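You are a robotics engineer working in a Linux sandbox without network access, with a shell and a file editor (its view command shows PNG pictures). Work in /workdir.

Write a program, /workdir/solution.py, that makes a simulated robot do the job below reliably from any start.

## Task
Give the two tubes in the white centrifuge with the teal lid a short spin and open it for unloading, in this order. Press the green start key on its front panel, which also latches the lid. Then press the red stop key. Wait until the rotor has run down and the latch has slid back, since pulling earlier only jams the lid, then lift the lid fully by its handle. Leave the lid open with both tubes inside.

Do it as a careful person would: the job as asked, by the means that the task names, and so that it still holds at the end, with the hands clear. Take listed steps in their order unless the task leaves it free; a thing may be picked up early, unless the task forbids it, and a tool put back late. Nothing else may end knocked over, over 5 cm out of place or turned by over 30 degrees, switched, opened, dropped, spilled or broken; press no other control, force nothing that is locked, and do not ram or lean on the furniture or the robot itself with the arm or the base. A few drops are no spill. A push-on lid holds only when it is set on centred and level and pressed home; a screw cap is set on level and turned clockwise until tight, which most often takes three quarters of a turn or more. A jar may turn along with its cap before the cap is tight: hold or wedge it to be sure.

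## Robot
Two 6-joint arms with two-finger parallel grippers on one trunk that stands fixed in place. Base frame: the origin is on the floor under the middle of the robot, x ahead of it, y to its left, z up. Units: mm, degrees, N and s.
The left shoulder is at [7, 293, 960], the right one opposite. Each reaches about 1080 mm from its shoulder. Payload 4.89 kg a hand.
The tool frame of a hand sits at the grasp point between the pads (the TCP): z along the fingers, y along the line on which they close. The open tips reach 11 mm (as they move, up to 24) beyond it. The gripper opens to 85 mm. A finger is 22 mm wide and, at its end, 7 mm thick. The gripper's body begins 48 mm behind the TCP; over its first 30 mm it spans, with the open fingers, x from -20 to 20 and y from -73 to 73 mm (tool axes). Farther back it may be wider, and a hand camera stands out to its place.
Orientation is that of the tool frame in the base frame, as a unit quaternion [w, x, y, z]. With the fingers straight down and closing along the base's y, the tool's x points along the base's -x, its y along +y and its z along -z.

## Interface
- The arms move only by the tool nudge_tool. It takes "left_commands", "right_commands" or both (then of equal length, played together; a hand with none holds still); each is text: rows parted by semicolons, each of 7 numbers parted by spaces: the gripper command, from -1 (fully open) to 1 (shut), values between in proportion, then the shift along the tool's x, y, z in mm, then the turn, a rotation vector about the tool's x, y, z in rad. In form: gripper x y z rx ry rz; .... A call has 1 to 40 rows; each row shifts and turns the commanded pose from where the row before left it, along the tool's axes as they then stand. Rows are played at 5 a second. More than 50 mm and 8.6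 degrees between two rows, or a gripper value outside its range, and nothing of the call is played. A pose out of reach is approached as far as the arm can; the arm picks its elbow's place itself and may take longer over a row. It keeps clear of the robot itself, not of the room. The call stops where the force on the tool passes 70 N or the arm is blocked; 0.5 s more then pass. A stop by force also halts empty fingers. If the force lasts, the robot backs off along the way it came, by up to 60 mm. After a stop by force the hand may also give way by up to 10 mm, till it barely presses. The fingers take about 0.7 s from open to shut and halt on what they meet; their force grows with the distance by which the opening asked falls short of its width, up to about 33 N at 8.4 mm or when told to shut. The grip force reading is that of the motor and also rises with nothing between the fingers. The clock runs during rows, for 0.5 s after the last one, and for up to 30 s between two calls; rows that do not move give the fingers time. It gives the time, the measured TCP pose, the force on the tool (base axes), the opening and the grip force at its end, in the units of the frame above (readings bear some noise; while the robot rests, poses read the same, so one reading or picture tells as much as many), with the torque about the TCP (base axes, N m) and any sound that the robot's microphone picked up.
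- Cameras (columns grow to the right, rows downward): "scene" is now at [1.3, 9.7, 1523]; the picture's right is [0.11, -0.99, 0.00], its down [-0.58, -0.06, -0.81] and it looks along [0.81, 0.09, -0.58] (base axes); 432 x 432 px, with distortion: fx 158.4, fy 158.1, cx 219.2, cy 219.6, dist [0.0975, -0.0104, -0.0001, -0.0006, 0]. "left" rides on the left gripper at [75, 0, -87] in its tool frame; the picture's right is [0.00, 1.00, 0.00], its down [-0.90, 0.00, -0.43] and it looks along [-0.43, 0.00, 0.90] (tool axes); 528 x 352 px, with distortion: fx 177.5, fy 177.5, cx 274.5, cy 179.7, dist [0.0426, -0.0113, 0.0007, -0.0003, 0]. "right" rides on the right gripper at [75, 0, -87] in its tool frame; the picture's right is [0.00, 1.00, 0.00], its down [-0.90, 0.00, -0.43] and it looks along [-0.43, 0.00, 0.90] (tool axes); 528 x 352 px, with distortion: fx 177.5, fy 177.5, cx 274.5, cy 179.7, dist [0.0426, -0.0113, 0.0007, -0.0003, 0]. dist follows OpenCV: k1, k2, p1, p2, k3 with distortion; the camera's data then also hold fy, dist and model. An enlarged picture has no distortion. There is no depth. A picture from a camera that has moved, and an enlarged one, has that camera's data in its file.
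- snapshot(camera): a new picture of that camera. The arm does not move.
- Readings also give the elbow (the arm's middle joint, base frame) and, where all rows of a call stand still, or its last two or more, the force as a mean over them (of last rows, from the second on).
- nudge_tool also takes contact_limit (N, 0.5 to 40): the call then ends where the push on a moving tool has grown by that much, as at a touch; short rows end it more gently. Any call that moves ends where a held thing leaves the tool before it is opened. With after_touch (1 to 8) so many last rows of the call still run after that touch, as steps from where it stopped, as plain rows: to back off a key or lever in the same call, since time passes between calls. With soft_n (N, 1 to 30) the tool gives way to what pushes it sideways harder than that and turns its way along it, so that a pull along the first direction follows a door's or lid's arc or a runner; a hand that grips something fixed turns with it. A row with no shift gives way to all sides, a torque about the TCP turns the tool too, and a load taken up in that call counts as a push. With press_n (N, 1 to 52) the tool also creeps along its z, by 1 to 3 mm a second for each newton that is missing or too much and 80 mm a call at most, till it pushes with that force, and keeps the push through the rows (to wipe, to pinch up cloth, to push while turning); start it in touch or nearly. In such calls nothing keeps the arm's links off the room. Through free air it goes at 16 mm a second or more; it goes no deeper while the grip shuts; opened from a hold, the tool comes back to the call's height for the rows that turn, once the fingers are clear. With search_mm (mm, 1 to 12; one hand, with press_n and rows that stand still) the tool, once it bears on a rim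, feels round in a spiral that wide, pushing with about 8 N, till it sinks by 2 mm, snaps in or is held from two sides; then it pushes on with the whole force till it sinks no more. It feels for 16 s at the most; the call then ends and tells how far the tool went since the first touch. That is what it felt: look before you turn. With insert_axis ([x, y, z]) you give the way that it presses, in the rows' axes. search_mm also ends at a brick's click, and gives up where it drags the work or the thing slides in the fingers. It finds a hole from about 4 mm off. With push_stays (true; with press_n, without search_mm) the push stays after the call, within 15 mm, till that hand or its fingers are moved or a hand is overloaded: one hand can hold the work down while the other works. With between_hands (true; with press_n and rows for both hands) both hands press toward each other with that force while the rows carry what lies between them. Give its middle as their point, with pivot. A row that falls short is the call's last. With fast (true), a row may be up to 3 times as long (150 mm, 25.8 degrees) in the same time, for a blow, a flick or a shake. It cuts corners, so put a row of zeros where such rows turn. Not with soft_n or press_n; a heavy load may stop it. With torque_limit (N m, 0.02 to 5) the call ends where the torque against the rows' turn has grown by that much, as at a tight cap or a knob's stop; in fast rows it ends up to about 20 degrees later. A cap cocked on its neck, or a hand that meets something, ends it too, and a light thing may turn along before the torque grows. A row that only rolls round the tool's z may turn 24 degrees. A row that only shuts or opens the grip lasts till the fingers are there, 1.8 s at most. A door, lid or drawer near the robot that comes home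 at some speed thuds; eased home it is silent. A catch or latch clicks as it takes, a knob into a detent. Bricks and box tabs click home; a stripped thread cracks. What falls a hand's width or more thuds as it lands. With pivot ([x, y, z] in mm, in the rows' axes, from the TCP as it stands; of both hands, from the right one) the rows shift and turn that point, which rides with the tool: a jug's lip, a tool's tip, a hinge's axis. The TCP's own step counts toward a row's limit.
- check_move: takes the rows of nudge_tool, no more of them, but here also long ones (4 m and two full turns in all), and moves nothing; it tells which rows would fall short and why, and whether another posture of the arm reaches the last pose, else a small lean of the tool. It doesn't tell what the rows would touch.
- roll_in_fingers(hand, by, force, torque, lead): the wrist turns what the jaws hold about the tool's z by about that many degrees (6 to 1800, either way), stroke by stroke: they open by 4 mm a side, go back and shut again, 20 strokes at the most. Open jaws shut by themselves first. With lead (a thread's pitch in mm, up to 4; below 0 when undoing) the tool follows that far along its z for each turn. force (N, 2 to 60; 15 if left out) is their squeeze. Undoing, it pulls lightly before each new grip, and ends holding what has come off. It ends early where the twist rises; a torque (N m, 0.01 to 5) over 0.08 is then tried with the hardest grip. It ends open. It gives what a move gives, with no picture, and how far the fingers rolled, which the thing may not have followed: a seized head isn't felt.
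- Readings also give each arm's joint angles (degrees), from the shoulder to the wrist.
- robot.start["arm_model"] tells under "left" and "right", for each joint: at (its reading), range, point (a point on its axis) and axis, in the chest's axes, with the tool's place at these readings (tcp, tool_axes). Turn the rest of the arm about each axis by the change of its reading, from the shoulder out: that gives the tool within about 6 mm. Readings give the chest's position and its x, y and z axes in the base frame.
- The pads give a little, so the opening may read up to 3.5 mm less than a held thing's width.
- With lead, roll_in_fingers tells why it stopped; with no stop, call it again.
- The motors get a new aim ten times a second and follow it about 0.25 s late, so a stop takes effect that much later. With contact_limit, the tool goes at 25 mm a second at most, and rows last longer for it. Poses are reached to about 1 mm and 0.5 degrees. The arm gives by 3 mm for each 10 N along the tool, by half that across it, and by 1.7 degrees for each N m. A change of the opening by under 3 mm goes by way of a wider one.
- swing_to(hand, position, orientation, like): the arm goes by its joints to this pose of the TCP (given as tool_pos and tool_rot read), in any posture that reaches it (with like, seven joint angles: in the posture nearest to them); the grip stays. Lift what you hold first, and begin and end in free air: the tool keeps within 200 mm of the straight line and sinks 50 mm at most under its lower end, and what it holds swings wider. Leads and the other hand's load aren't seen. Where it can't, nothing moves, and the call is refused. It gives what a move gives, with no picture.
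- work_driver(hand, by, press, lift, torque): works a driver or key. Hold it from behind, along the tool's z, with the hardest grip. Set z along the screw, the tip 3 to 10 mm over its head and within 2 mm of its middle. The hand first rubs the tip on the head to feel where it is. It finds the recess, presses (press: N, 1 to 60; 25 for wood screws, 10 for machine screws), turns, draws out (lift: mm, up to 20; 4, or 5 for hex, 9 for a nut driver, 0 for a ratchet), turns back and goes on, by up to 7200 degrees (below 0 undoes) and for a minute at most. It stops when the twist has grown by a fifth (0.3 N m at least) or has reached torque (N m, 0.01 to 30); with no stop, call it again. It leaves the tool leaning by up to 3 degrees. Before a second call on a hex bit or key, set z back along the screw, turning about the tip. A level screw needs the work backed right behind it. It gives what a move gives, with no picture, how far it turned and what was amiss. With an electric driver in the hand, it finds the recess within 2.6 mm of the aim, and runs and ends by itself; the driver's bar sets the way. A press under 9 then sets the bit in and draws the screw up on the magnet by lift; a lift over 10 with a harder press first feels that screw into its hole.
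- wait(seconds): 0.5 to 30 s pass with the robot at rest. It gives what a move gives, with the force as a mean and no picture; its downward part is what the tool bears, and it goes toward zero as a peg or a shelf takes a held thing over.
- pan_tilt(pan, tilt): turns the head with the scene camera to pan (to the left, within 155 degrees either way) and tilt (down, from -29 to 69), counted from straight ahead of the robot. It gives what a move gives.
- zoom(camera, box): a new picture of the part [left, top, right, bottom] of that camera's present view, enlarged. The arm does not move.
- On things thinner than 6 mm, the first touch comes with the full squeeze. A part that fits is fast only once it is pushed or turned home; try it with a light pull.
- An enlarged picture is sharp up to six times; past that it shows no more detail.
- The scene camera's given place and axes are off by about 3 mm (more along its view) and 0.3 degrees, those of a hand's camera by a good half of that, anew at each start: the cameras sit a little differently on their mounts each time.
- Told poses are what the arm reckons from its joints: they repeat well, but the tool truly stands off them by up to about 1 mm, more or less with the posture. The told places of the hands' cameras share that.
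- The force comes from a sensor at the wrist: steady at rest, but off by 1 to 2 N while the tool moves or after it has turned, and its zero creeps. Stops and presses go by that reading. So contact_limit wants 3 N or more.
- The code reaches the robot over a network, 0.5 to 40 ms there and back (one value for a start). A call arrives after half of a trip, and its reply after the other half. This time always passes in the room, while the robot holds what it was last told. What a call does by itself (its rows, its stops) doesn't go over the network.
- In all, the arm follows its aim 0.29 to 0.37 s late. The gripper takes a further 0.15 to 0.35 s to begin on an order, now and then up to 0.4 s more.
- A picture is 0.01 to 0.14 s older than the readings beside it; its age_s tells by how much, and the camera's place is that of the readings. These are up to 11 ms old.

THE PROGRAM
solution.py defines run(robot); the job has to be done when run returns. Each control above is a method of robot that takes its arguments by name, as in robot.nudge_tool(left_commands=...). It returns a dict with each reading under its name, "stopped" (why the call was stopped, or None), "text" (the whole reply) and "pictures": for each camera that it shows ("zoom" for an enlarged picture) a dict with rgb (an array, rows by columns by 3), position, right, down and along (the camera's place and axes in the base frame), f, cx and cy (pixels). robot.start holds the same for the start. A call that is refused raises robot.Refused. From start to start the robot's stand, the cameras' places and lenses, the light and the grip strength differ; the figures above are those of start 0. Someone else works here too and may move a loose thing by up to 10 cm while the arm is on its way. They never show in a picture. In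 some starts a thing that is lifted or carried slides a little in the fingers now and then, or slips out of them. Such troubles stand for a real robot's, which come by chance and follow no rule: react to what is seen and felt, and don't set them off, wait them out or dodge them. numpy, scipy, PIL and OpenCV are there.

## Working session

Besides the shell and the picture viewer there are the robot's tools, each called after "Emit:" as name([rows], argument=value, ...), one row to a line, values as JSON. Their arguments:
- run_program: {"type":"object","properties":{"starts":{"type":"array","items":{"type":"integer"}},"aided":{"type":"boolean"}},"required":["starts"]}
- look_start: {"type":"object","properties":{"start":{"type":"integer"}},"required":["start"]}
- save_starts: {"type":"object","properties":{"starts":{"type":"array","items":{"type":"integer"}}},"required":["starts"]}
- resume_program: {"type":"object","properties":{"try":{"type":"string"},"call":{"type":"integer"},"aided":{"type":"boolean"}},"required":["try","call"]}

Start 0 reads:
time_s: 0.0
left_tool_pos: [357.3, 151.5, 1395.5]
left_tool_rot: [0.003, 0.002, 1.0, 0.002]
left_contact_force: [0.0, 0.0, 0.0]
left_wrist_torque: [0.0, 0.0, 0.0]
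left_grip_width: 85.2
left_gripper_force: 0.1
left_joint angles: [22.8, -3.0, 0.0, 52.8, 50.0, 90.3, 22.4]
left_elbow: [37.0, 422.1, 1384.1]
right_tool_pos: [367.9, -123.2, 1368.1]
right_tool_rot: [0.0, 0.0, 1.0, 0.0]
right_contact_force: [0.0, 0.0, 0.0]
right_wrist_torque: [0.0, 0.0, 0.0]
right_grip_width: 85.2
right_gripper_force: 0.1
right_joint angles: [25.7, -2.0, 0.0, 56.9, 54.9, 90.0, 25.7]
right_elbow: [43.9, -420.0, 1384.9]
chest position: [0.0, 0.0, 960.0]
chest axes: [[1.0, -0.0002, 0.0], [0.0002, 1.0, 0.0], [0.0, 0.0, 1.0]]
head pan, tilt: [6.3, 35.6]
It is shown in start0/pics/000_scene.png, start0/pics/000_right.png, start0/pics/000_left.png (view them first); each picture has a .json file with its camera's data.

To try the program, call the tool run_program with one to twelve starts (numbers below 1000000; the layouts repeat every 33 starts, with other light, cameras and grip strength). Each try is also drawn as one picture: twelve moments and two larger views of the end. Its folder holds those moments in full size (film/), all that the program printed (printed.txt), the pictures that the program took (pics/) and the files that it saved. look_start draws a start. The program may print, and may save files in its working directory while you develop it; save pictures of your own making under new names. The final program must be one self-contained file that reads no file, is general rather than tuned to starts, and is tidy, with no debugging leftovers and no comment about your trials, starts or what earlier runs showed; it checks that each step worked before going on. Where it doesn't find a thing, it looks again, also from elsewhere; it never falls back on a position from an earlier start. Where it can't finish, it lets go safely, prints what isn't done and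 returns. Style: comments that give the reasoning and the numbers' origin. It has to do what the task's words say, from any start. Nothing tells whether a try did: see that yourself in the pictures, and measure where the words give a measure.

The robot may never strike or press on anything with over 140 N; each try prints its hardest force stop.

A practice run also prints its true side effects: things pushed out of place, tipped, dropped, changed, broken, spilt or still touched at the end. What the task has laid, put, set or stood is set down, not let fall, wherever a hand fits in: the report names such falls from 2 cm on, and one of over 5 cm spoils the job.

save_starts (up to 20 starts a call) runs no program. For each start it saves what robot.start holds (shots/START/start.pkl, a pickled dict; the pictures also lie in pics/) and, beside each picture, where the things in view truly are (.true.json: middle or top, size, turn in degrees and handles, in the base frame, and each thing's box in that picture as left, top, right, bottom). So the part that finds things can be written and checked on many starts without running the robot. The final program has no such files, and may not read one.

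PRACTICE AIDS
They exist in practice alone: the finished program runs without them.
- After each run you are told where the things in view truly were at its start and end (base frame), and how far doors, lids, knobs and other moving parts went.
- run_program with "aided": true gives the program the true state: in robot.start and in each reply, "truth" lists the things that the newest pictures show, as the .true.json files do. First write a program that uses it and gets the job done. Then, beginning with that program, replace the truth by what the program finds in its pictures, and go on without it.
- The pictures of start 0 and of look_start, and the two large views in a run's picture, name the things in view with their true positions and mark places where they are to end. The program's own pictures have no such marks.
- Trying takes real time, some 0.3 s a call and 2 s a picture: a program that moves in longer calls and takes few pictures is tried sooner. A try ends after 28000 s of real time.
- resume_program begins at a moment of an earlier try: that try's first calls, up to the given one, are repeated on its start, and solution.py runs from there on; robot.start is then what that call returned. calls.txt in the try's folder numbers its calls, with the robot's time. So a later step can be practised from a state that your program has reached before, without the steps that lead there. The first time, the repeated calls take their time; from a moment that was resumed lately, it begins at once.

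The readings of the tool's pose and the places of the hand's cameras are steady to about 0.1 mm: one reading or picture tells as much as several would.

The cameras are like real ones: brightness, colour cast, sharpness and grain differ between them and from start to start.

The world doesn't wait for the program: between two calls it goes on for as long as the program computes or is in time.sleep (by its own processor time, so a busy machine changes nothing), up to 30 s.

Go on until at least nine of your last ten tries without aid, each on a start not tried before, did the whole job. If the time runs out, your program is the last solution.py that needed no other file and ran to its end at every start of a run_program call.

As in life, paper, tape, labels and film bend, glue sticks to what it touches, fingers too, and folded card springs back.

```bash
cd /workdir; ls -laR . | head -50; cat start0/pics/*.json
```

```text
.:
total 16
drwxr-xr-x  4 agent agent 4096 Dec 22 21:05 .
drwxr-xr-x 22 root  root  4096 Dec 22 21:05 ..
drwxr-xr-x  2 agent agent 4096 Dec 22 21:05 pics
drwxr-xr-x  3 agent agent 4096 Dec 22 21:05 start0

./pics:
total 8
drwxr-xr-x 2 agent agent 4096 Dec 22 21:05 .
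drwxr-xr-x 4 agent agent 4096 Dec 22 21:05 ..

./start0:
total 12
drwxr-xr-x 3 agent agent 4096 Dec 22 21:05 .
drwxr-xr-x 4 agent agent 4096 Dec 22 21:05 ..
drwxr-xr-x 2 agent agent 4096 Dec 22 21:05 pics

./start0/pics:
total 684
drwxr-xr-x 2 agent agent   4096 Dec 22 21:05 .
drwxr-xr-x 3 agent agent   4096 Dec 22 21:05 ..
-rw-r--r-- 1 agent agent    272 Jan  1  1970 000_left.json
-rw-r--r-- 1 agent agent 214413 Jan  1  1970 000_left.png
-rw-r--r-- 1 agent agent    273 Jan  1  1970 000_right.json
-rw-r--r-- 1 agent agent 220222 Jan  1  1970 000_right.png
-rw-r--r-- 1 agent agent    271 Jan  1  1970 000_scene.json
-rw-r--r-- 1 agent agent 241386 Jan  1  1970 000_scene.png
{"position": [282.8, 151.6, 1483.8], "right": [0.0044, 1.0, 0.0041], "down": [0.9004, -0.0058, 0.4348], "along": [0.4349, 0.0017, -0.9004], "f": 177.5, "cx": 274.5, "cy": 179.7, "fy": 177.5, "dist": [0.0426, -0.0113, 0.0007, -0.0003, 0], "model": "radial", "age_s": 0.037}{"position": [292.8, -123.0, 1455.0], "right": [-0.0008, 1.0, -0.0001], "down": [0.9025, 0.0008, 0.4305], "along": [0.4305, 0.0003, -0.9025], "f": 177.5, "cx": 274.5, "cy": 179.7, "fy": 177.5, "dist": [0.0426, -0.0113, 0.0007, -0.0003, 0], "model": "radial", "age_s": 0.02}{"position": [1.3, 9.7, 1523.0], "right": [0.1096, -0.994, 0.0], "down": [-0.5782, -0.0638, -0.8134], "along": [0.8085, 0.0892, -0.5817], "f": 158.4, "cx": 219.2, "cy": 219.6, "fy": 158.1, "dist": [0.0975, -0.0104, -0.0001, -0.0006, 0], "model": "radial", "age_s": 0.039}
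```

View /workdir/start0/pics/000_scene.png

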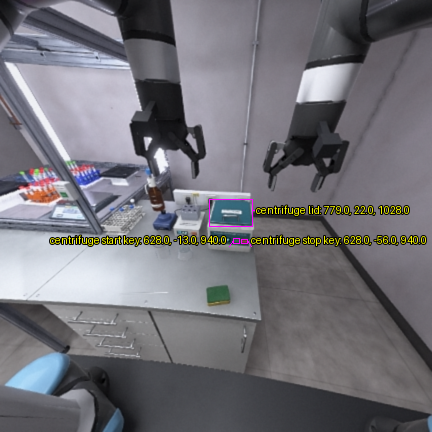

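View /workdir/start0/pics/000_right.png

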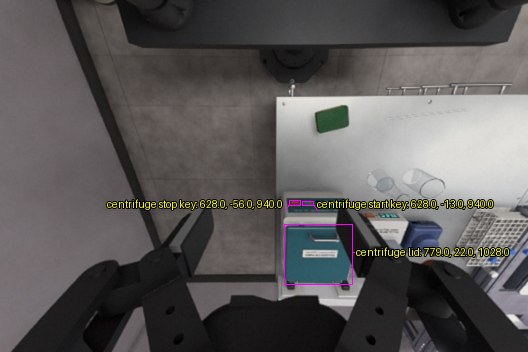

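View /workdir/start0/pics/000_left.png

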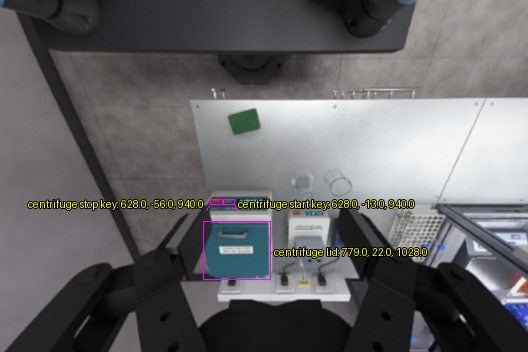

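Emit:
save_starts(starts=[0,1,2,3,4,5,6,7,8,9,10,11,12,13,14,15,16,17,18,19])

```text
shots/0: start.pkl, pics/000_scene.true.json, pics/000_right.true.json, pics/000_left.true.json
shots/1: start.pkl, pics/000_scene.true.json, pics/000_right.true.json, pics/000_left.true.json
shots/2: start.pkl, pics/000_scene.true.json, pics/000_right.true.json, pics/000_left.true.json
shots/3: start.pkl, pics/000_scene.true.json, pics/000_right.true.json, pics/000_left.true.json
shots/4: start.pkl, pics/000_scene.true.json, pics/000_right.true.json, pics/000_left.true.json
shots/5: start.pkl, pics/000_scene.true.json, pics/000_right.true.json, pics/000_left.true.json
shots/6: start.pkl, pics/000_scene.true.json, pics/000_right.true.json, pics/000_left.true.json
shots/7: start.pkl, pics/000_scene.true.json, pics/000_right.true.json, pics/000_left.true.json
shots/8: start.pkl, pics/000_scene.true.json, pics/000_right.true.json, pics/000_left.true.json
shots/9: start.pkl, pics/000_scene.true.json, pics/000_right.true.json, pics/000_left.true.json
shots/10: start.pkl, pics/000_scene.true.json, pics/000_right.true.json, pics/000_left.true.json
shots/11: start.pkl, pics/000_scene.true.json, pics/000_right.true.json, pics/000_left.true.json
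shots/12: start.pkl, pics/000_scene.true.json, pics/000_right.true.json, pics/000_left.true.json
shots/13: start.pkl, pics/000_scene.true.json, pics/000_right.true.json, pics/000_left.true.json
shots/14: start.pkl, pics/000_scene.true.json, pics/000_right.true.json, pics/000_left.true.json
shots/15: start.pkl, pics/000_scene.true.json, pics/000_right.true.json, pics/000_left.true.json
shots/16: start.pkl, pics/000_scene.true.json, pics/000_right.true.json, pics/000_left.true.json
shots/17: start.pkl, pics/000_scene.true.json, pics/000_right.true.json, pics/000_left.true.json
shots/18: start.pkl, pics/000_scene.true.json, pics/000_right.true.json, pics/000_left.true.json
shots/19: start.pkl, pics/000_scene.true.json, pics/000_right.true.json, pics/000_left.true.json
```

Emit:
look_start(start=1)

```text
time_s: 0.0
left_tool_pos: [339.7, 186.8, 1368.0]
left_tool_rot: [0.0, 0.0, 1.0, 0.0]
left_contact_force: [0.0, 0.0, 0.0]
left_wrist_torque: [0.0, 0.0, 0.0]
left_grip_width: 85.1
left_gripper_force: 0.1
left_joint angles: [18.2, -10.5, 0.0, 64.1, 53.6, 90.0, 18.2]
left_elbow: [-15.0, 436.8, 1377.9]
right_tool_pos: [364.4, -132.0, 1400.6]
right_tool_rot: [0.001, 0.0, 1.0, 0.001]
right_contact_force: [0.0, 0.0, 0.0]
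right_wrist_torque: [0.0, 0.0, 0.0]
right_grip_width: 85.1
right_gripper_force: 0.0
right_joint angles: [24.7, 0.1, 0.0, 48.8, 49.1, 90.0, 24.8]
right_elbow: [58.0, -412.9, 1384.8]
chest position: [0.0, -0.0, 960.0]
chest axes: [[1.0, -0.0002, 0.0], [0.0002, 1.0, 0.0], [0.0, 0.0, 1.0]]
head pan, tilt: [4.2, 37.3]
pictures: runs/002_start1/pics/000_scene.png, runs/002_start1/pics/000_right.png, runs/002_start1/pics/000_left.png
```

Emit:
save_starts(starts=[20,21,22,23,24,25,26,27,28,29,30,31,32])

```text
shots/20: start.pkl, pics/000_scene.true.json, pics/000_right.true.json, pics/000_left.true.json
shots/21: start.pkl, pics/000_scene.true.json, pics/000_right.true.json, pics/000_left.true.json
shots/22: start.pkl, pics/000_scene.true.json, pics/000_right.true.json, pics/000_left.true.json
shots/23: start.pkl, pics/000_scene.true.json, pics/000_right.true.json, pics/000_left.true.json
shots/24: start.pkl, pics/000_scene.true.json, pics/000_right.true.json, pics/000_left.true.json
shots/25: start.pkl, pics/000_scene.true.json, pics/000_right.true.json, pics/000_left.true.json
shots/26: start.pkl, pics/000_scene.true.json, pics/000_right.true.json, pics/000_left.true.json
shots/27: start.pkl, pics/000_scene.true.json, pics/000_right.true.json, pics/000_left.true.json
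shots/28: start.pkl, pics/000_scene.true.json, pics/000_right.true.json, pics/000_left.true.json
shots/29: start.pkl, pics/000_scene.true.json, pics/000_right.true.json, pics/000_left.true.json
shots/30: start.pkl, pics/000_scene.true.json, pics/000_right.true.json, pics/000_left.true.json
shots/31: start.pkl, pics/000_scene.true.json, pics/000_right.true.json, pics/000_left.true.json
shots/32: start.pkl, pics/000_scene.true.json, pics/000_right.true.json, pics/000_left.true.json
```

```bash
cd /workdir; ls shots/0/pics; cat shots/0/pics/*.true.json; python3 -c "
import pickle
d=pickle.load(open('shots/0/start.pkl','rb'))
for k,v in d.items():
    if k!='pictures': print(k,v)
for k,v in d['pictures'].items(): print(k,{a:b for a,b in v.items() if a!='rgb'})
"; nproc; python3 -c "import cv2,scipy,numpy;print(cv2.__version__,scipy.__version__,numpy.__version__)"; python3 -c "import matplotlib; print(matplotlib.__version__)"
```

```text
000_left.json
000_left.png
000_left.true.json
000_right.json
000_right.png
000_right.true.json
000_scene.json
000_scene.png
000_scene.true.json
{"time_s": 0.0, "things": [{"name": "centrifuge start key", "centre": [628.0, -13.0, 940.0], "handles": [[626.0, -13.0, 940.0]], "moves": "slides", "axis": [1.0, 0.0, 0.0], "now": -0.0, "shut_open": [0.0, 2.0], "box": [223, 199, 234, 204]}, {"name": "centrifuge stop key", "centre": [628.0, -56.0, 940.0], "handles": [[626.0, -56.0, 940.0]], "moves": "slides", "axis": [1.0, 0.0, 0.0], "now": -0.0, "shut_open": [0.0, 2.0], "box": [210, 199, 222, 204]}, {"name": "centrifuge lid", "centre": [779.0, 22.0, 1028.0], "handles": [[675.0, 22.0, 1065.0]], "moves": "turns", "axis": [0.0, 1.0, 0.0], "pivot": [906.0, 22.0, 1024.0], "now": -0.0, "shut_open": [0.0, 95.0], "box": [203, 221, 270, 279]}]}{"time_s": 0.0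, "things": [{"name": "centrifuge start key", "centre": [628.0, -13.0, 940.0], "handles": [[626.0, -13.0, 940.0]], "moves": "slides", "axis": [1.0, 0.0, 0.0], "now": -0.0, "shut_open": [0.0, 2.0], "box": [302, 201, 313, 205]}, {"name": "centrifuge stop key", "centre": [628.0, -56.0, 940.0], "handles": [[626.0, -56.0, 940.0]], "moves": "slides", "axis": [1.0, 0.0, 0.0], "now": -0.0, "shut_open": [0.0, 2.0], "box": [289, 200, 300, 205]}, {"name": "centrifuge lid", "centre": [779.0, 22.0, 1028.0], "handles": [[675.0, 22.0, 1065.0]], "moves": "turns", "axis": [0.0, 1.0, 0.0], "pivot": [906.0, 22.0, 1024.0], "now": -0.0, "shut_open": [0.0, 95.0], "box": [284, 224, 352, 284]}]}{"time_s": 0.0, "things": [{"name": "centrifuge start key", "centre": [628.0, -13.0, 940.0], "handles": [[626.0, -13.0, 940.0]], "moves": "slides", "axis": [1.0, 0.0, 0.0], "now": -0.0, "shut_open": [0.0, 2.0], "box": [233, 238, 239, 243]}, {"name": "centrifuge stop key", "centre": [628.0, -56.0, 940.0], "handles": [[626.0, -56.0, 940.0]], "moves": "slides", "axis": [1.0, 0.0, 0.0], "now": -0.0, "shut_open": [0.0, 2.0], "box": [241, 239, 247, 243]}, {"name": "centrifuge lid", "centre": [779.0, 22.0, 1028.0], "handles": [[675.0, 22.0, 1065.0]], "moves": "turns", "axis": [0.0, 1.0, 0.0], "pivot": [906.0, 22.0, 1024.0], "now": -0.0, "shut_open": [0.0, 95.0], "box": [209, 199, 252, 226]}]}stopped None
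text time_s: 0.0
left_tool_pos: [357.3, 151.5, 1395.5]
left_tool_rot: [0.003, 0.002, 1.0, 0.002]
left_contact_force: [0.0, 0.0, 0.0]
left_wrist_torque: [0.0, 0.0, 0.0]
left_grip_width: 85.2
left_gripper_force: 0.1
left_joint angles: [22.8, -3.0, 0.0, 52.8, 50.0, 90.3, 22.4]
left_elbow: [37.0, 422.1, 1384.1]
right_tool_pos: [367.9, -123.2, 1368.1]
right_tool_rot: [0.0, 0.0, 1.0, 0.0]
right_contact_force: [0.0, 0.0, 0.0]
right_wrist_torque: [0.0, 0.0, 0.0]
right_grip_width: 85.2
right_gripper_force: 0.1
right_joint angles: [25.7, -2.0, 0.0, 56.9, 54.9, 90.0, 25.7]
right_elbow: [43.9, -420.0, 1384.9]
chest position: [0.0, 0.0, 960.0]
chest axes: [[1.0, -0.0002, 0.0], [0.0002, 1.0, 0.0], [0.0, 0.0, 1.0]]
head pan, tilt: [6.3, 35.6]
time_s 0.0
left_tool_pos [357.3, 151.5, 1395.5]
left_tool_rot [0.003, 0.002, 1.0, 0.002]
left_contact_force [0.0, 0.0, 0.0]
left_wrist_torque [0.0, 0.0, 0.0]
left_grip_width 85.2
left_gripper_force 0.1
left_joint angles [22.8, -3.0, 0.0, 52.8, 50.0, 90.3, 22.4]
left_elbow [37.0, 422.1, 1384.1]
right_tool_pos [367.9, -123.2, 1368.1]
right_tool_rot [0.0, 0.0, 1.0, 0.0]
right_contact_force [0.0, 0.0, 0.0]
right_wrist_torque [0.0, 0.0, 0.0]
right_grip_width 85.2
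right_gripper_force 0.1
right_joint angles [25.7, -2.0, 0.0, 56.9, 54.9, 90.0, 25.7]
right_elbow [43.9, -420.0, 1384.9]
chest position [0.0, 0.0, 960.0]
chest axes [[1.0, -0.0002, 0.0], [0.0002, 1.0, 0.0], [0.0, 0.0, 1.0]]
head pan, tilt [6.3, 35.6]
arm_model {'left': {'at': [22.75, -3.0, 0.0, 52.79, 49.96, 90.3, 22.42], 'range': [[-170.0, 170.0], [-95.0, 112.0], [0.0, 0.0], [2.0, 164.0], [-66.0, 273.0], [-170.0, 170.0], [-175.0, 175.0]], 'point': [[60.0, 420.0, 0.0], [6.6, 292.7, 0.0], [6.6, 292.7, 0.0], [36.8, 422.1, 424.4], [312.8, 306.4, 677.5], [263.7, 189.3, 677.5], [356.4, 151.0, 577.8]], 'axis': [[0.0, 0.0, -1.0], [0.3867, 0.9222, 0.0], [0.0, 0.0, 0.0], [0.3867, 0.9222, 0.0], [-0.3867, -0.9222, 0.0], [0.9222, -0.3867, 0.0029], [-0.0047, -0.0037, 1.0]], 'slides': [False, False, False, False, False, False, False], 'tcp': [357.1, 151.5, 435.7], 'tool_axes': [[-1.0, 0.0057, -0.0047], [0.0057, 1.0, 0.0038], [0.0047, 0.0037, -1.0]]}, 'right': {'at': [25.67, -1.97, 0.0, 56.88, 54.9, 90.01, 25.7], 'range': [[-170.0, 170.0], [-95.0, 112.0], [0.0, 0.0], [2.0, 164.0], [-66.0, 273.0], [-170.0, 170.0], [-175.0, 175.0]], 'point': [[60.0, -420.0, 0.0], [0.2, -295.6, 0.0], [0.2, -295.6, 0.0], [43.8, -420.0, 424.7], [332.9, -281.1, 650.1], [277.9, -166.6, 650.1], [368.0, -123.3, 550.1]], 'axis': [[0.0, 0.0, 1.0], [-0.4331, 0.9013, 0.0], [0.0, 0.0, 0.0], [-0.4331, 0.9013, 0.0], [0.4331, -0.9013, 0.0], [-0.9013, -0.4331, 0.0002], [-0.0001, -0.0002, -1.0]], 'slides': [False, False, False, False, False, False, False], 'tcp': [368.0, -123.3, 408.0], 'tool_axes': [[-1.0, 0.0006, 0.0001], [0.0006, 1.0, -0.0002], [-0.0001, -0.0002, -1.0]]}}
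scene {'position': array([1.300e+00, 9.700e+00, 1.523e+03]), 'right': array([ 0.1096, -0.994 ,  0.    ]), 'down': array([-0.5782, -0.0638, -0.8134]), 'along': array([ 0.8085,  0.0892, -0.5817]), 'f': 158.4, 'cx': 219.2, 'cy': 219.6, 'fy': 158.1, 'dist': array([ 0.0975, -0.0104, -0.0001, -0.0006,  0.    ]), 'model': 'radial', 'age_s': 0.039}
right {'position': array([ 292.8, -123. , 1455. ]), 'right': array([-8.e-04,  1.e+00, -1.e-04]), 'down': array([9.025e-01, 8.000e-04, 4.305e-01]), 'along': array([ 4.305e-01,  3.000e-04, -9.025e-01]), 'f': 177.5, 'cx': 274.5, 'cy': 179.7, 'fy': 177.5, 'dist': array([ 0.0426, -0.0113,  0.0007, -0.0003,  0.    ]), 'model': 'radial', 'age_s': 0.02}
left {'position': array([ 282.8,  151.6, 1483.8]), 'right': array([0.0044, 1.    , 0.0041]), 'down': array([ 0.9004, -0.0058,  0.4348]), 'along': array([ 0.4349,  0.0017, -0.9004]), 'f': 177.5, 'cx': 274.5, 'cy': 179.7, 'fy': 177.5, 'dist': array([ 0.0426, -0.0113,  0.0007, -0.0003,  0.    ]), 'model': 'radial', 'age_s': 0.037}
2
4.12.0 1.16.1 2.3.5Traceback (most recent call last):
  File "<string>", line 1, in <module>
    import matplotlib; print(matplotlib.__version__)
    ^^^^^^^^^^^^^^^^^
ModuleNotFoundError: No module named 'matplotlib'
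```

```bash
cd /workdir; cat > tab.py <<'E'
import json,pickle,numpy as np
for s in range(33):
    T={}
    for c in ('scene','left','right'):
        for t in json.load(open(f'shots/{s}/pics/000_{c}.true.json'))['things']: T[t['name']]=t
    d=pickle.load(open(f'shots/{s}/start.pkl','rb'))
    L=T['centrifuge lid'];a=np.array(L['axis']);x=np.cross(a,[0,0,1]);R=np.array([x,a,[0,0,1]]);p=np.array(L['pivot'])
    f=lambda q:np.round(R@(np.array(q)-p)).astype(int).tolist()
    print(s,p,'yaw %.1f'%np.degrees(np.arctan2(x[1],x[0])),'lid',f(L['centre']),'h',f(L['handles'][0]),L['shut_open'],L['now'],'start',f(T['centrifuge start key']['handles'][0]),'stop',f(T['centrifuge stop key']['handles'][0]),T['centrifuge stop key']['axis'],T['centrifuge stop key']['shut_open'],[k for k in T if not k.startswith('centrifuge')], d['head pan, tilt'],d['chest position'])
E
python3 tab.py
python3 -c "
from PIL import Image
for k in range(3):
  W=Image.new('RGB',(432*4,432*3))
  for i in range(12):
    s=k*12+i
    if s<33: W.paste(Image.open(f'shots/{s}/pics/000_scene.png'),(432*(i%4),432*(i//4)))
  W.save(f'pics/sc{k}.png')
"
```

```text
0 [ 906.   22. 1024.] yaw 0.0 lid [-127, 0, 4] h [-231, 0, 41] [0.0, 95.0] -0.0 start [-280, -35, -84] stop [-280, -78, -84] [1.0, 0.0, 0.0] [0.0, 2.0] [] [6.3, 35.6] [0.0, 0.0, 960.0]
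1 [ 856.  122. 1024.] yaw 0.0 lid [-127, 0, 4] h [-231, 0, 41] [0.0, 95.0] -0.0 start [-280, -35, -84] stop [-280, -78, -84] [1.0, 0.0, 0.0] [0.0, 2.0] [] [4.2, 37.3] [0.0, -0.0, 960.0]
2 [ 856.   73. 1024.] yaw 0.0 lid [-127, -1, 4] h [-231, 0, 41] [0.0, 95.0] -0.0 start [-280, -36, -84] stop [-280, -79, -84] [1.0, 0.0, 0.0] [0.0, 2.0] [] [7.7, 27.8] [-0.1, -0.1, 959.9]
3 [ 906.   22. 1024.] yaw 0.0 lid [-127, 0, 4] h [-231, 0, 41] [0.0, 95.0] -0.0 start [-280, -35, -84] stop [-280, -78, -84] [1.0, 0.0, 0.0] [0.0, 2.0] [] [-4.4, 31.0] [-0.1, 0.2, 959.9]
4 [ 856.  122. 1024.] yaw 0.0 lid [-127, 0, 4] h [-231, 0, 41] [0.0, 95.0] -0.0 start [-280, -35, -84] stop [-280, -78, -84] [1.0, 0.0, 0.0] [0.0, 2.0] [] [1.4, 31.1] [-0.1, -0.0, 960.1]
5 [ 856.   72. 1024.] yaw 0.0 lid [-127, 0, 4] h [-231, 0, 41] [0.0, 95.0] -0.0 start [-280, -35, -84] stop [-280, -78, -84] [1.0, 0.0, 0.0] [0.0, 2.0] [] [0.2, 25.6] [0.0, 0.1, 960.1]
6 [ 906.   23. 1024.] yaw 0.0 lid [-127, -1, 4] h [-231, 0, 41] [0.0, 95.0] -0.0 start [-280, -36, -84] stop [-280, -79, -84] [1.0, 0.0, 0.0] [0.0, 2.0] [] [5.2, 25.7] [0.2, -0.1, 960.0]
7 [ 856.  122. 1024.] yaw 0.0 lid [-127, 0, 4] h [-231, 0, 41] [0.0, 95.0] -0.0 start [-280, -35, -84] stop [-280, -78, -84] [1.0, 0.0, 0.0] [0.0, 2.0] [] [12.7, 34.3] [-0.2, -0.1, 960.1]
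8 [ 856.   73. 1024.] yaw 0.0 lid [-127, -1, 4] h [-231, 0, 41] [0.0, 95.0] -0.0 start [-280, -36, -84] stop [-280, -79, -84] [1.0, 0.0, 0.0] [0.0, 2.0] [] [11.1, 32.4] [0.0, 0.1, 959.9]
9 [ 906.   22. 1024.] yaw 0.0 lid [-127, 0, 4] h [-231, 0, 41] [0.0, 95.0] -0.0 start [-280, -35, -84] stop [-280, -78, -84] [1.0, 0.0, 0.0] [0.0, 2.0] [] [1.9, 26.1] [-0.0, 0.0, 960.1]
10 [ 856.  123. 1024.] yaw 0.0 lid [-127, -1, 4] h [-231, 0, 41] [0.0, 95.0] -0.0 start [-280, -36, -84] stop [-280, -79, -84] [1.0, 0.0, 0.0] [0.0, 2.0] [] [9.7, 37.2] [0.1, -0.0, 959.9]
11 [ 856.   72. 1024.] yaw 0.0 lid [-127, 0, 4] h [-231, 0, 41] [0.0, 95.0] -0.0 start [-280, -35, -84] stop [-280, -78, -84] [1.0, 0.0, 0.0] [0.0, 2.0] [] [11.2, 29.6] [0.1, -0.0, 960.0]
12 [ 856.  122. 1024.] yaw 0.0 lid [-127, 0, 4] h [-231, 0, 41] [0.0, 95.0] -0.0 start [-280, -35, -84] stop [-280, -78, -84] [1.0, 0.0, 0.0] [0.0, 2.0] [] [18.7, 40.2] [0.1, -0.1, 960.0]
13 [ 856.   72. 1024.] yaw 0.0 lid [-127, 0, 4] h [-231, 0, 41] [0.0, 95.0] -0.0 start [-280, -35, -84] stop [-280, -78, -84] [1.0, 0.0, 0.0] [0.0, 2.0] [] [-4.0, 33.6] [0.0, 0.1, 959.9]
14 [ 856.  123. 1024.] yaw 0.0 lid [-127, -1, 4] h [-231, 0, 41] [0.0, 95.0] -0.0 start [-280, -36, -84] stop [-280, -79, -84] [1.0, 0.0, 0.0] [0.0, 2.0] [] [15.1, 33.0] [0.2, 0.1, 959.9]
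15 [ 856.   72. 1024.] yaw 0.0 lid [-127, 0, 4] h [-231, 0, 41] [0.0, 95.0] -0.0 start [-280, -35, -84] stop [-280, -78, -84] [1.0, 0.0, 0.0] [0.0, 2.0] [] [4.2, 25.1] [0.0, -0.1, 960.1]
16 [ 856.   72. 1024.] yaw 0.0 lid [-127, 0, 4] h [-231, 0, 41] [0.0, 95.0] -0.0 start [-280, -35, -84] stop [-280, -78, -84] [1.0, 0.0, 0.0] [0.0, 2.0] [] [12.1, 33.0] [0.0, 0.0, 960.1]
17 [ 856.   72. 1024.] yaw 0.0 lid [-127, 0, 4] h [-231, 0, 41] [0.0, 95.0] -0.0 start [-280, -35, -84] stop [-280, -78, -84] [1.0, 0.0, 0.0] [0.0, 2.0] [] [12.1, 39.6] [-0.1, 0.1, 960.0]
18 [ 856.   72. 1024.] yaw 0.0 lid [-127, 0, 4] h [-231, 0, 41] [0.0, 95.0] -0.0 start [-280, -35, -84] stop [-280, -78, -84] [1.0, 0.0, 0.0] [0.0, 2.0] [] [3.0, 37.9] [-0.2, 0.2, 960.0]
19 [ 856.   72. 1024.] yaw 0.0 lid [-127, 0, 4] h [-231, 0, 41] [0.0, 95.0] -0.0 start [-280, -35, -84] stop [-280, -78, -84] [1.0, 0.0, 0.0] [0.0, 2.0] [] [9.0, 29.9] [-0.0, -0.1, 960.1]
20 [ 856.   72. 1024.] yaw 0.0 lid [-127, 0, 4] h [-231, 0, 41] [0.0, 95.0] -0.0 start [-280, -35, -84] stop [-280, -78, -84] [1.0, 0.0, 0.0] [0.0, 2.0] [] [-3.2, 26.7] [0.1, -0.0, 959.9]
21 [ 856.   72. 1024.] yaw 0.0 lid [-127, 0, 4] h [-231, 0, 41] [0.0, 95.0] -0.0 start [-280, -35, -84] stop [-280, -78, -84] [1.0, 0.0, 0.0] [0.0, 2.0] [] [-3.3, 35.7] [-0.0, 0.1, 960.2]
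22 [ 856.   72. 1024.] yaw 0.0 lid [-127, 0, 4] h [-231, 0, 41] [0.0, 95.0] -0.0 start [-280, -35, -84] stop [-280, -78, -84] [1.0, 0.0, 0.0] [0.0, 2.0] [] [10.8, 36.7] [0.0, 0.0, 960.1]
23 [ 856.   73. 1024.] yaw 0.0 lid [-127, -1, 4] h [-231, 0, 41] [0.0, 95.0] -0.0 start [-280, -36, -84] stop [-280, -79, -84] [1.0, 0.0, 0.0] [0.0, 2.0] [] [9.8, 28.4] [0.0, -0.0, 960.1]
24 [ 856.   72. 1024.] yaw 0.0 lid [-127, 0, 4] h [-231, 0, 41] [0.0, 95.0] -0.0 start [-280, -35, -84] stop [-280, -78, -84] [1.0, 0.0, 0.0] [0.0, 2.0] [] [7.9, 29.7] [0.1, -0.1, 959.9]
25 [ 856.   72. 1024.] yaw 0.0 lid [-127, 0, 4] h [-231, 0, 41] [0.0, 95.0] -0.0 start [-280, -35, -84] stop [-280, -78, -84] [1.0, 0.0, 0.0] [0.0, 2.0] [] [-0.2, 37.7] [-0.1, -0.0, 960.0]
26 [ 856.   72. 1024.] yaw 0.0 lid [-127, 0, 4] h [-231, 0, 41] [0.0, 95.0] -0.0 start [-280, -35, -84] stop [-280, -78, -84] [1.0, 0.0, 0.0] [0.0, 2.0] [] [5.1, 36.8] [0.1, -0.0, 960.1]
27 [ 856.   72. 1024.] yaw 0.0 lid [-127, 0, 4] h [-231, 0, 41] [0.0, 95.0] -0.0 start [-280, -35, -84] stop [-280, -78, -84] [1.0, 0.0, 0.0] [0.0, 2.0] [] [3.4, 26.1] [-0.2, -0.0, 959.9]
28 [ 856.   73. 1024.] yaw 0.0 lid [-127, -1, 4] h [-231, 0, 41] [0.0, 95.0] -0.0 start [-280, -36, -84] stop [-280, -79, -84] [1.0, 0.0, 0.0] [0.0, 2.0] [] [-3.5, 38.5] [-0.1, 0.1, 959.9]
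29 [ 856.   72. 1024.] yaw 0.0 lid [-127, 0, 4] h [-231, 0, 41] [0.0, 95.0] -0.0 start [-280, -35, -84] stop [-280, -78, -84] [1.0, 0.0, 0.0] [0.0, 2.0] [] [8.5, 30.2] [0.1, -0.0, 960.1]
30 [ 856.   72. 1024.] yaw 0.0 lid [-127, 0, 4] h [-231, 0, 41] [0.0, 95.0] -0.0 start [-280, -35, -84] stop [-280, -78, -84] [1.0, 0.0, 0.0] [0.0, 2.0] [] [16.9, 24.9] [0.1, -0.0, 959.9]
31 [ 856.   72. 1024.] yaw 0.0 lid [-127, 0, 4] h [-231, 0, 41] [0.0, 95.0] -0.0 start [-280, -35, -84] stop [-280, -78, -84] [1.0, 0.0, 0.0] [0.0, 2.0] [] [6.8, 30.9] [-0.1, 0.1, 960.0]
32 [ 856.   72. 1024.] yaw 0.0 lid [-127, 0, 4] h [-231, 0, 41] [0.0, 95.0] -0.0 start [-280, -35, -84] stop [-280, -78, -84] [1.0, 0.0, 0.0] [0.0, 2.0] [] [17.0, 33.2] [0.0, 0.1, 960.0]
```

View /workdir/pics/sc0.png

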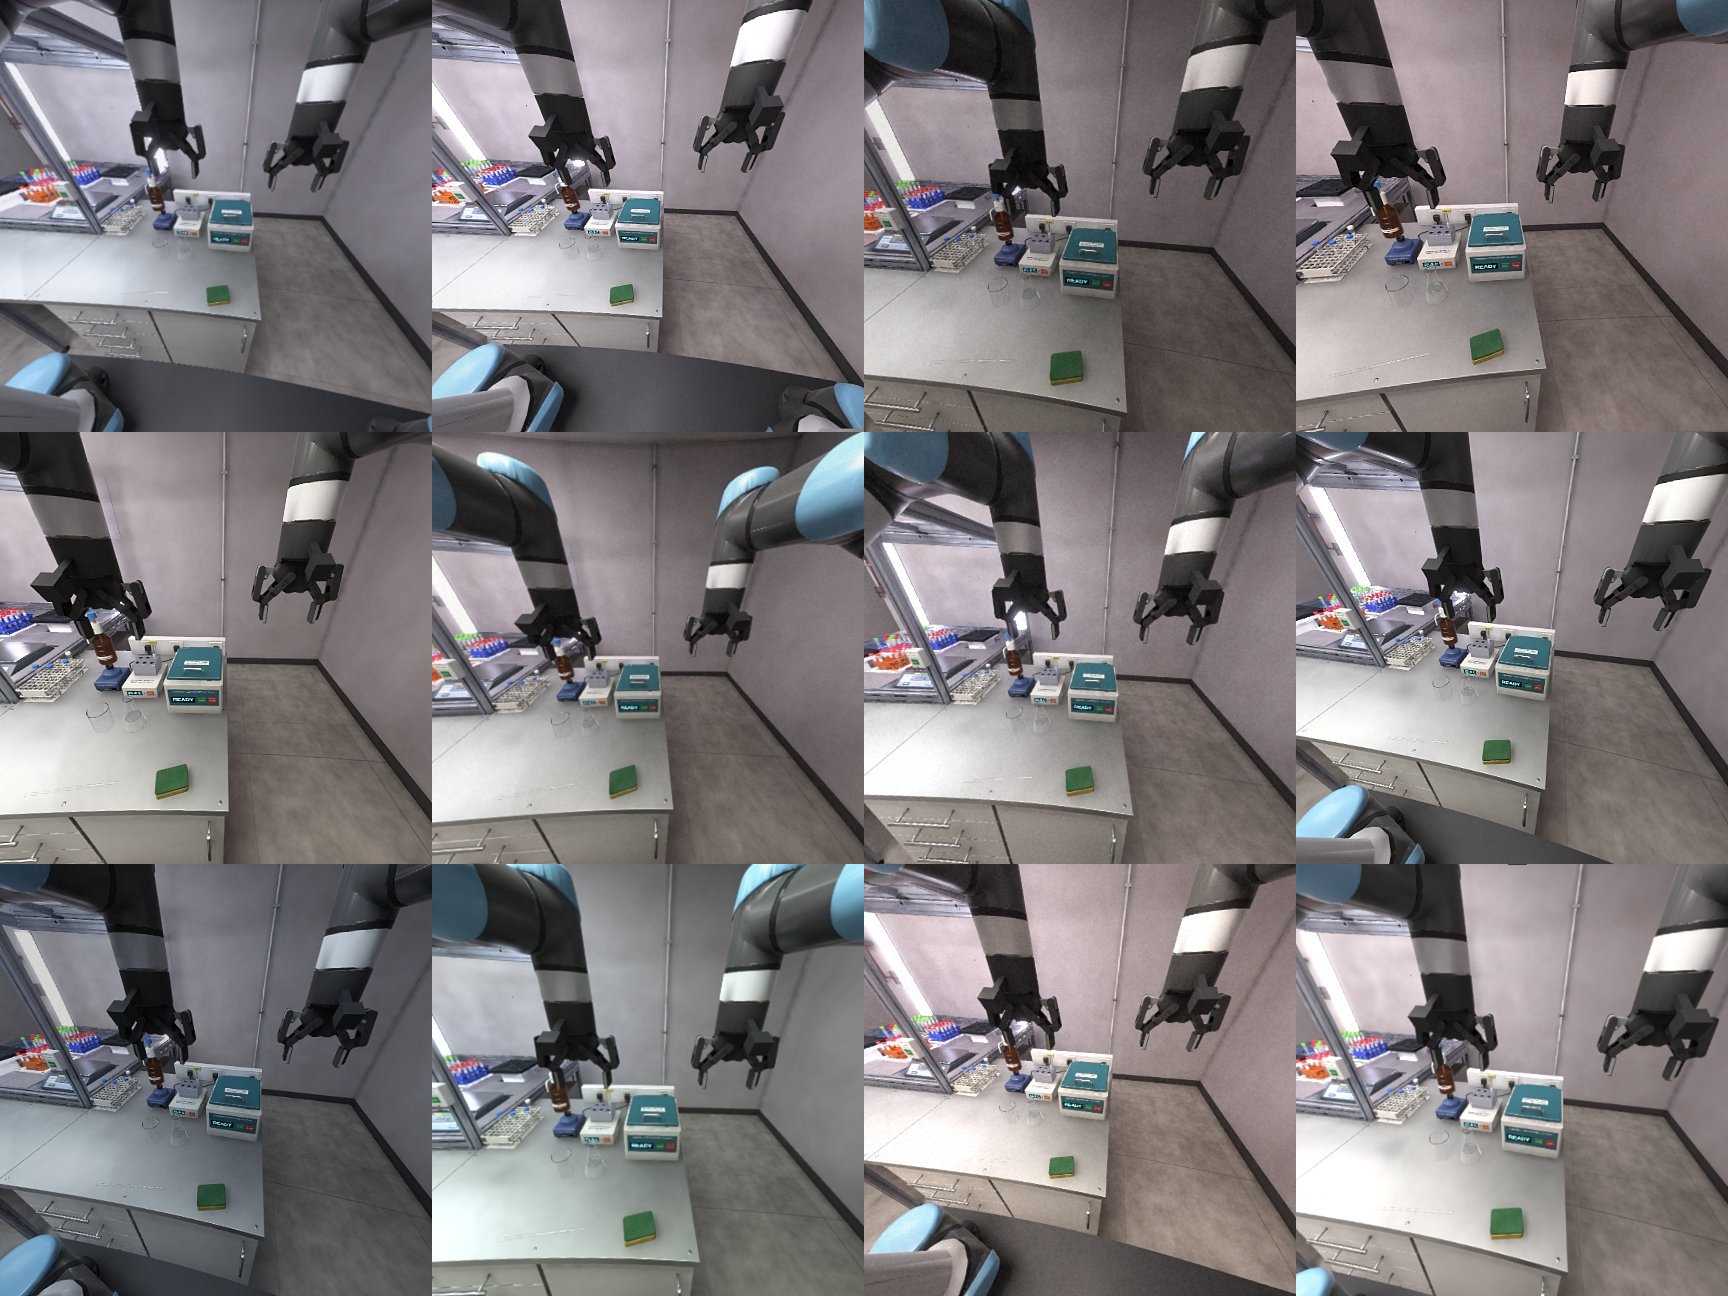

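View /workdir/pics/sc1.png

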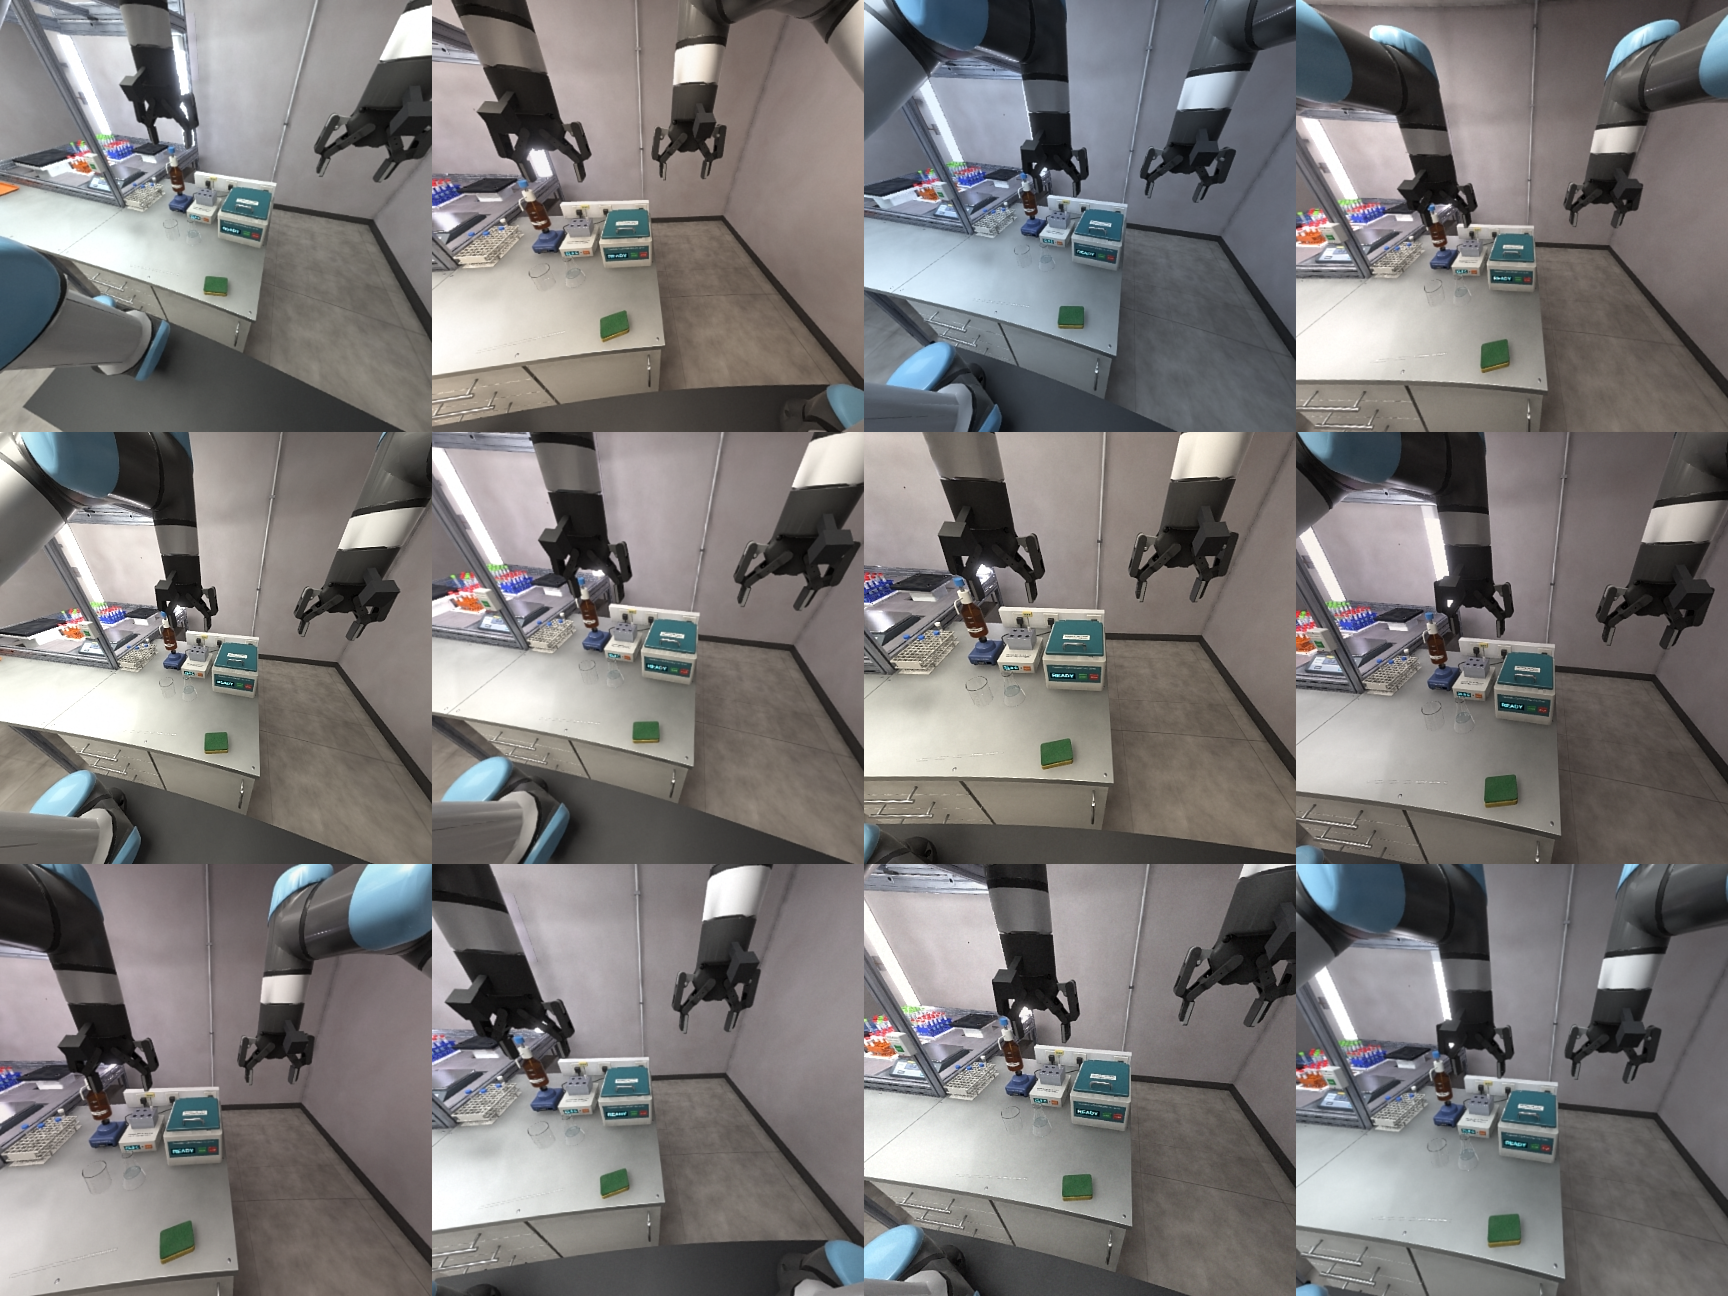

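View /workdir/pics/sc2.png

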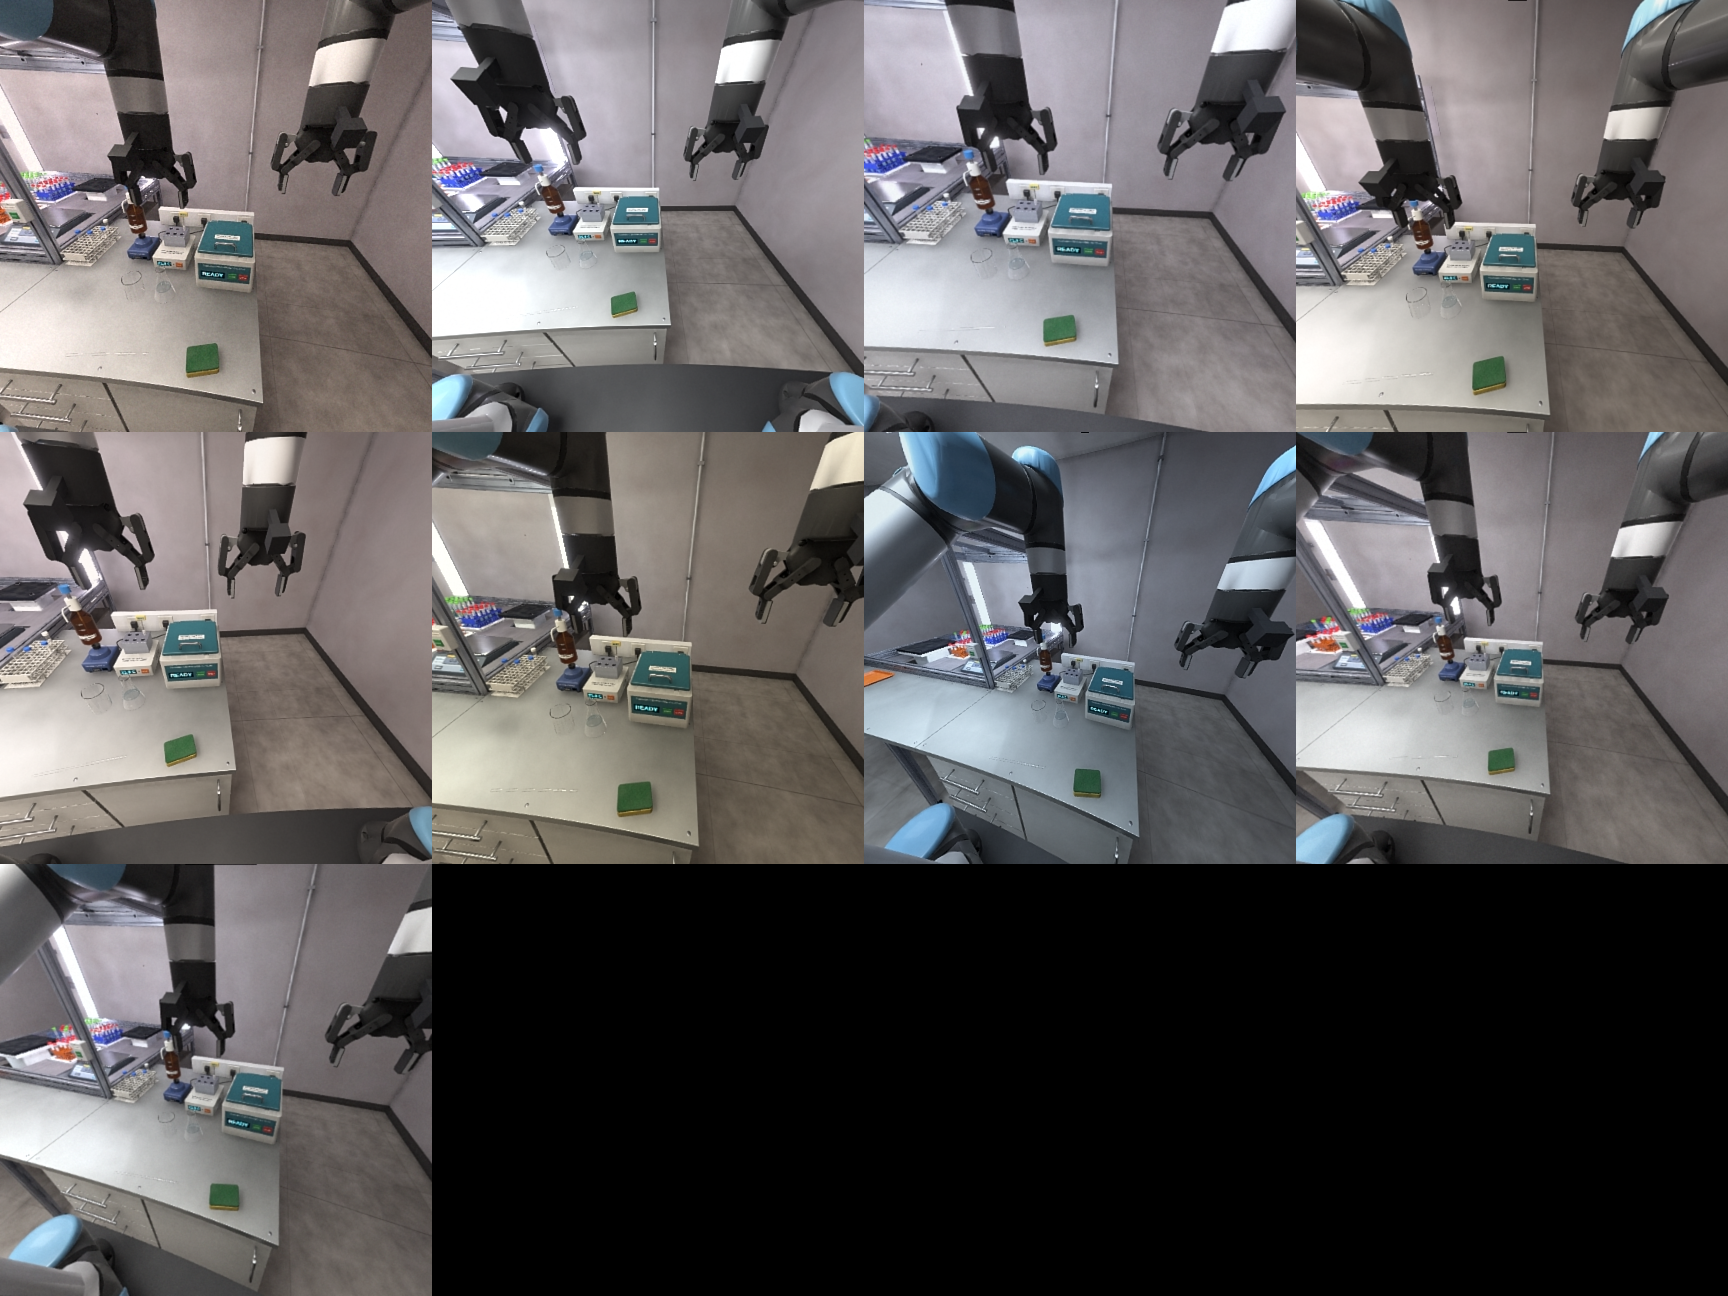

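```bash
cd /workdir; cat > solution.py <<'E'
import numpy as np, cv2
def proj(c,P):
    d=np.array(P,float)-c['position']; x=d@c['right']/(d@c['along']); y=d@c['down']/(d@c['along'])
    k=c.get('dist',np.zeros(5)); r=x*x+y*y; s=1+k[0]*r+k[1]*r*r
    return c['cx']+c['f']*x*s, c['cy']+c.get('fy',c['f'])*y*s
def run(robot):
    s=robot.start
    T={t['name']:t for t in s['truth']}
    p=np.array(T['centrifuge lid']['pivot'])
    for cam,off,h in (('scene',[-200,0,-40],40),('right',[-200,0,-20],55),('right',[-260,0,-20],30),('left',[-260,0,-20],40)):
        u,v=proj(s['pictures'][cam],p+off)
        r=robot.zoom(camera=cam,box=[int(u-h),int(v-h),int(u+h),int(v+h)])
        print(r['text']); z=r['pictures']['zoom']; print({k:(v if k!='rgb' else v.shape) for k,v in z.items()}, list(r))
    r=robot.nudge_tool(right_commands="1 0 0 0 0 0 0")
    print(r['text'],list(r),list(r['pictures']))
    r=robot.check_move(right_commands="1 0 0 0 0 1.0 0; 1 0 0 900 0 0 0")
    print(r)
    r=robot.wait(seconds=1); print(r)
E
```

```text
(no output)
```

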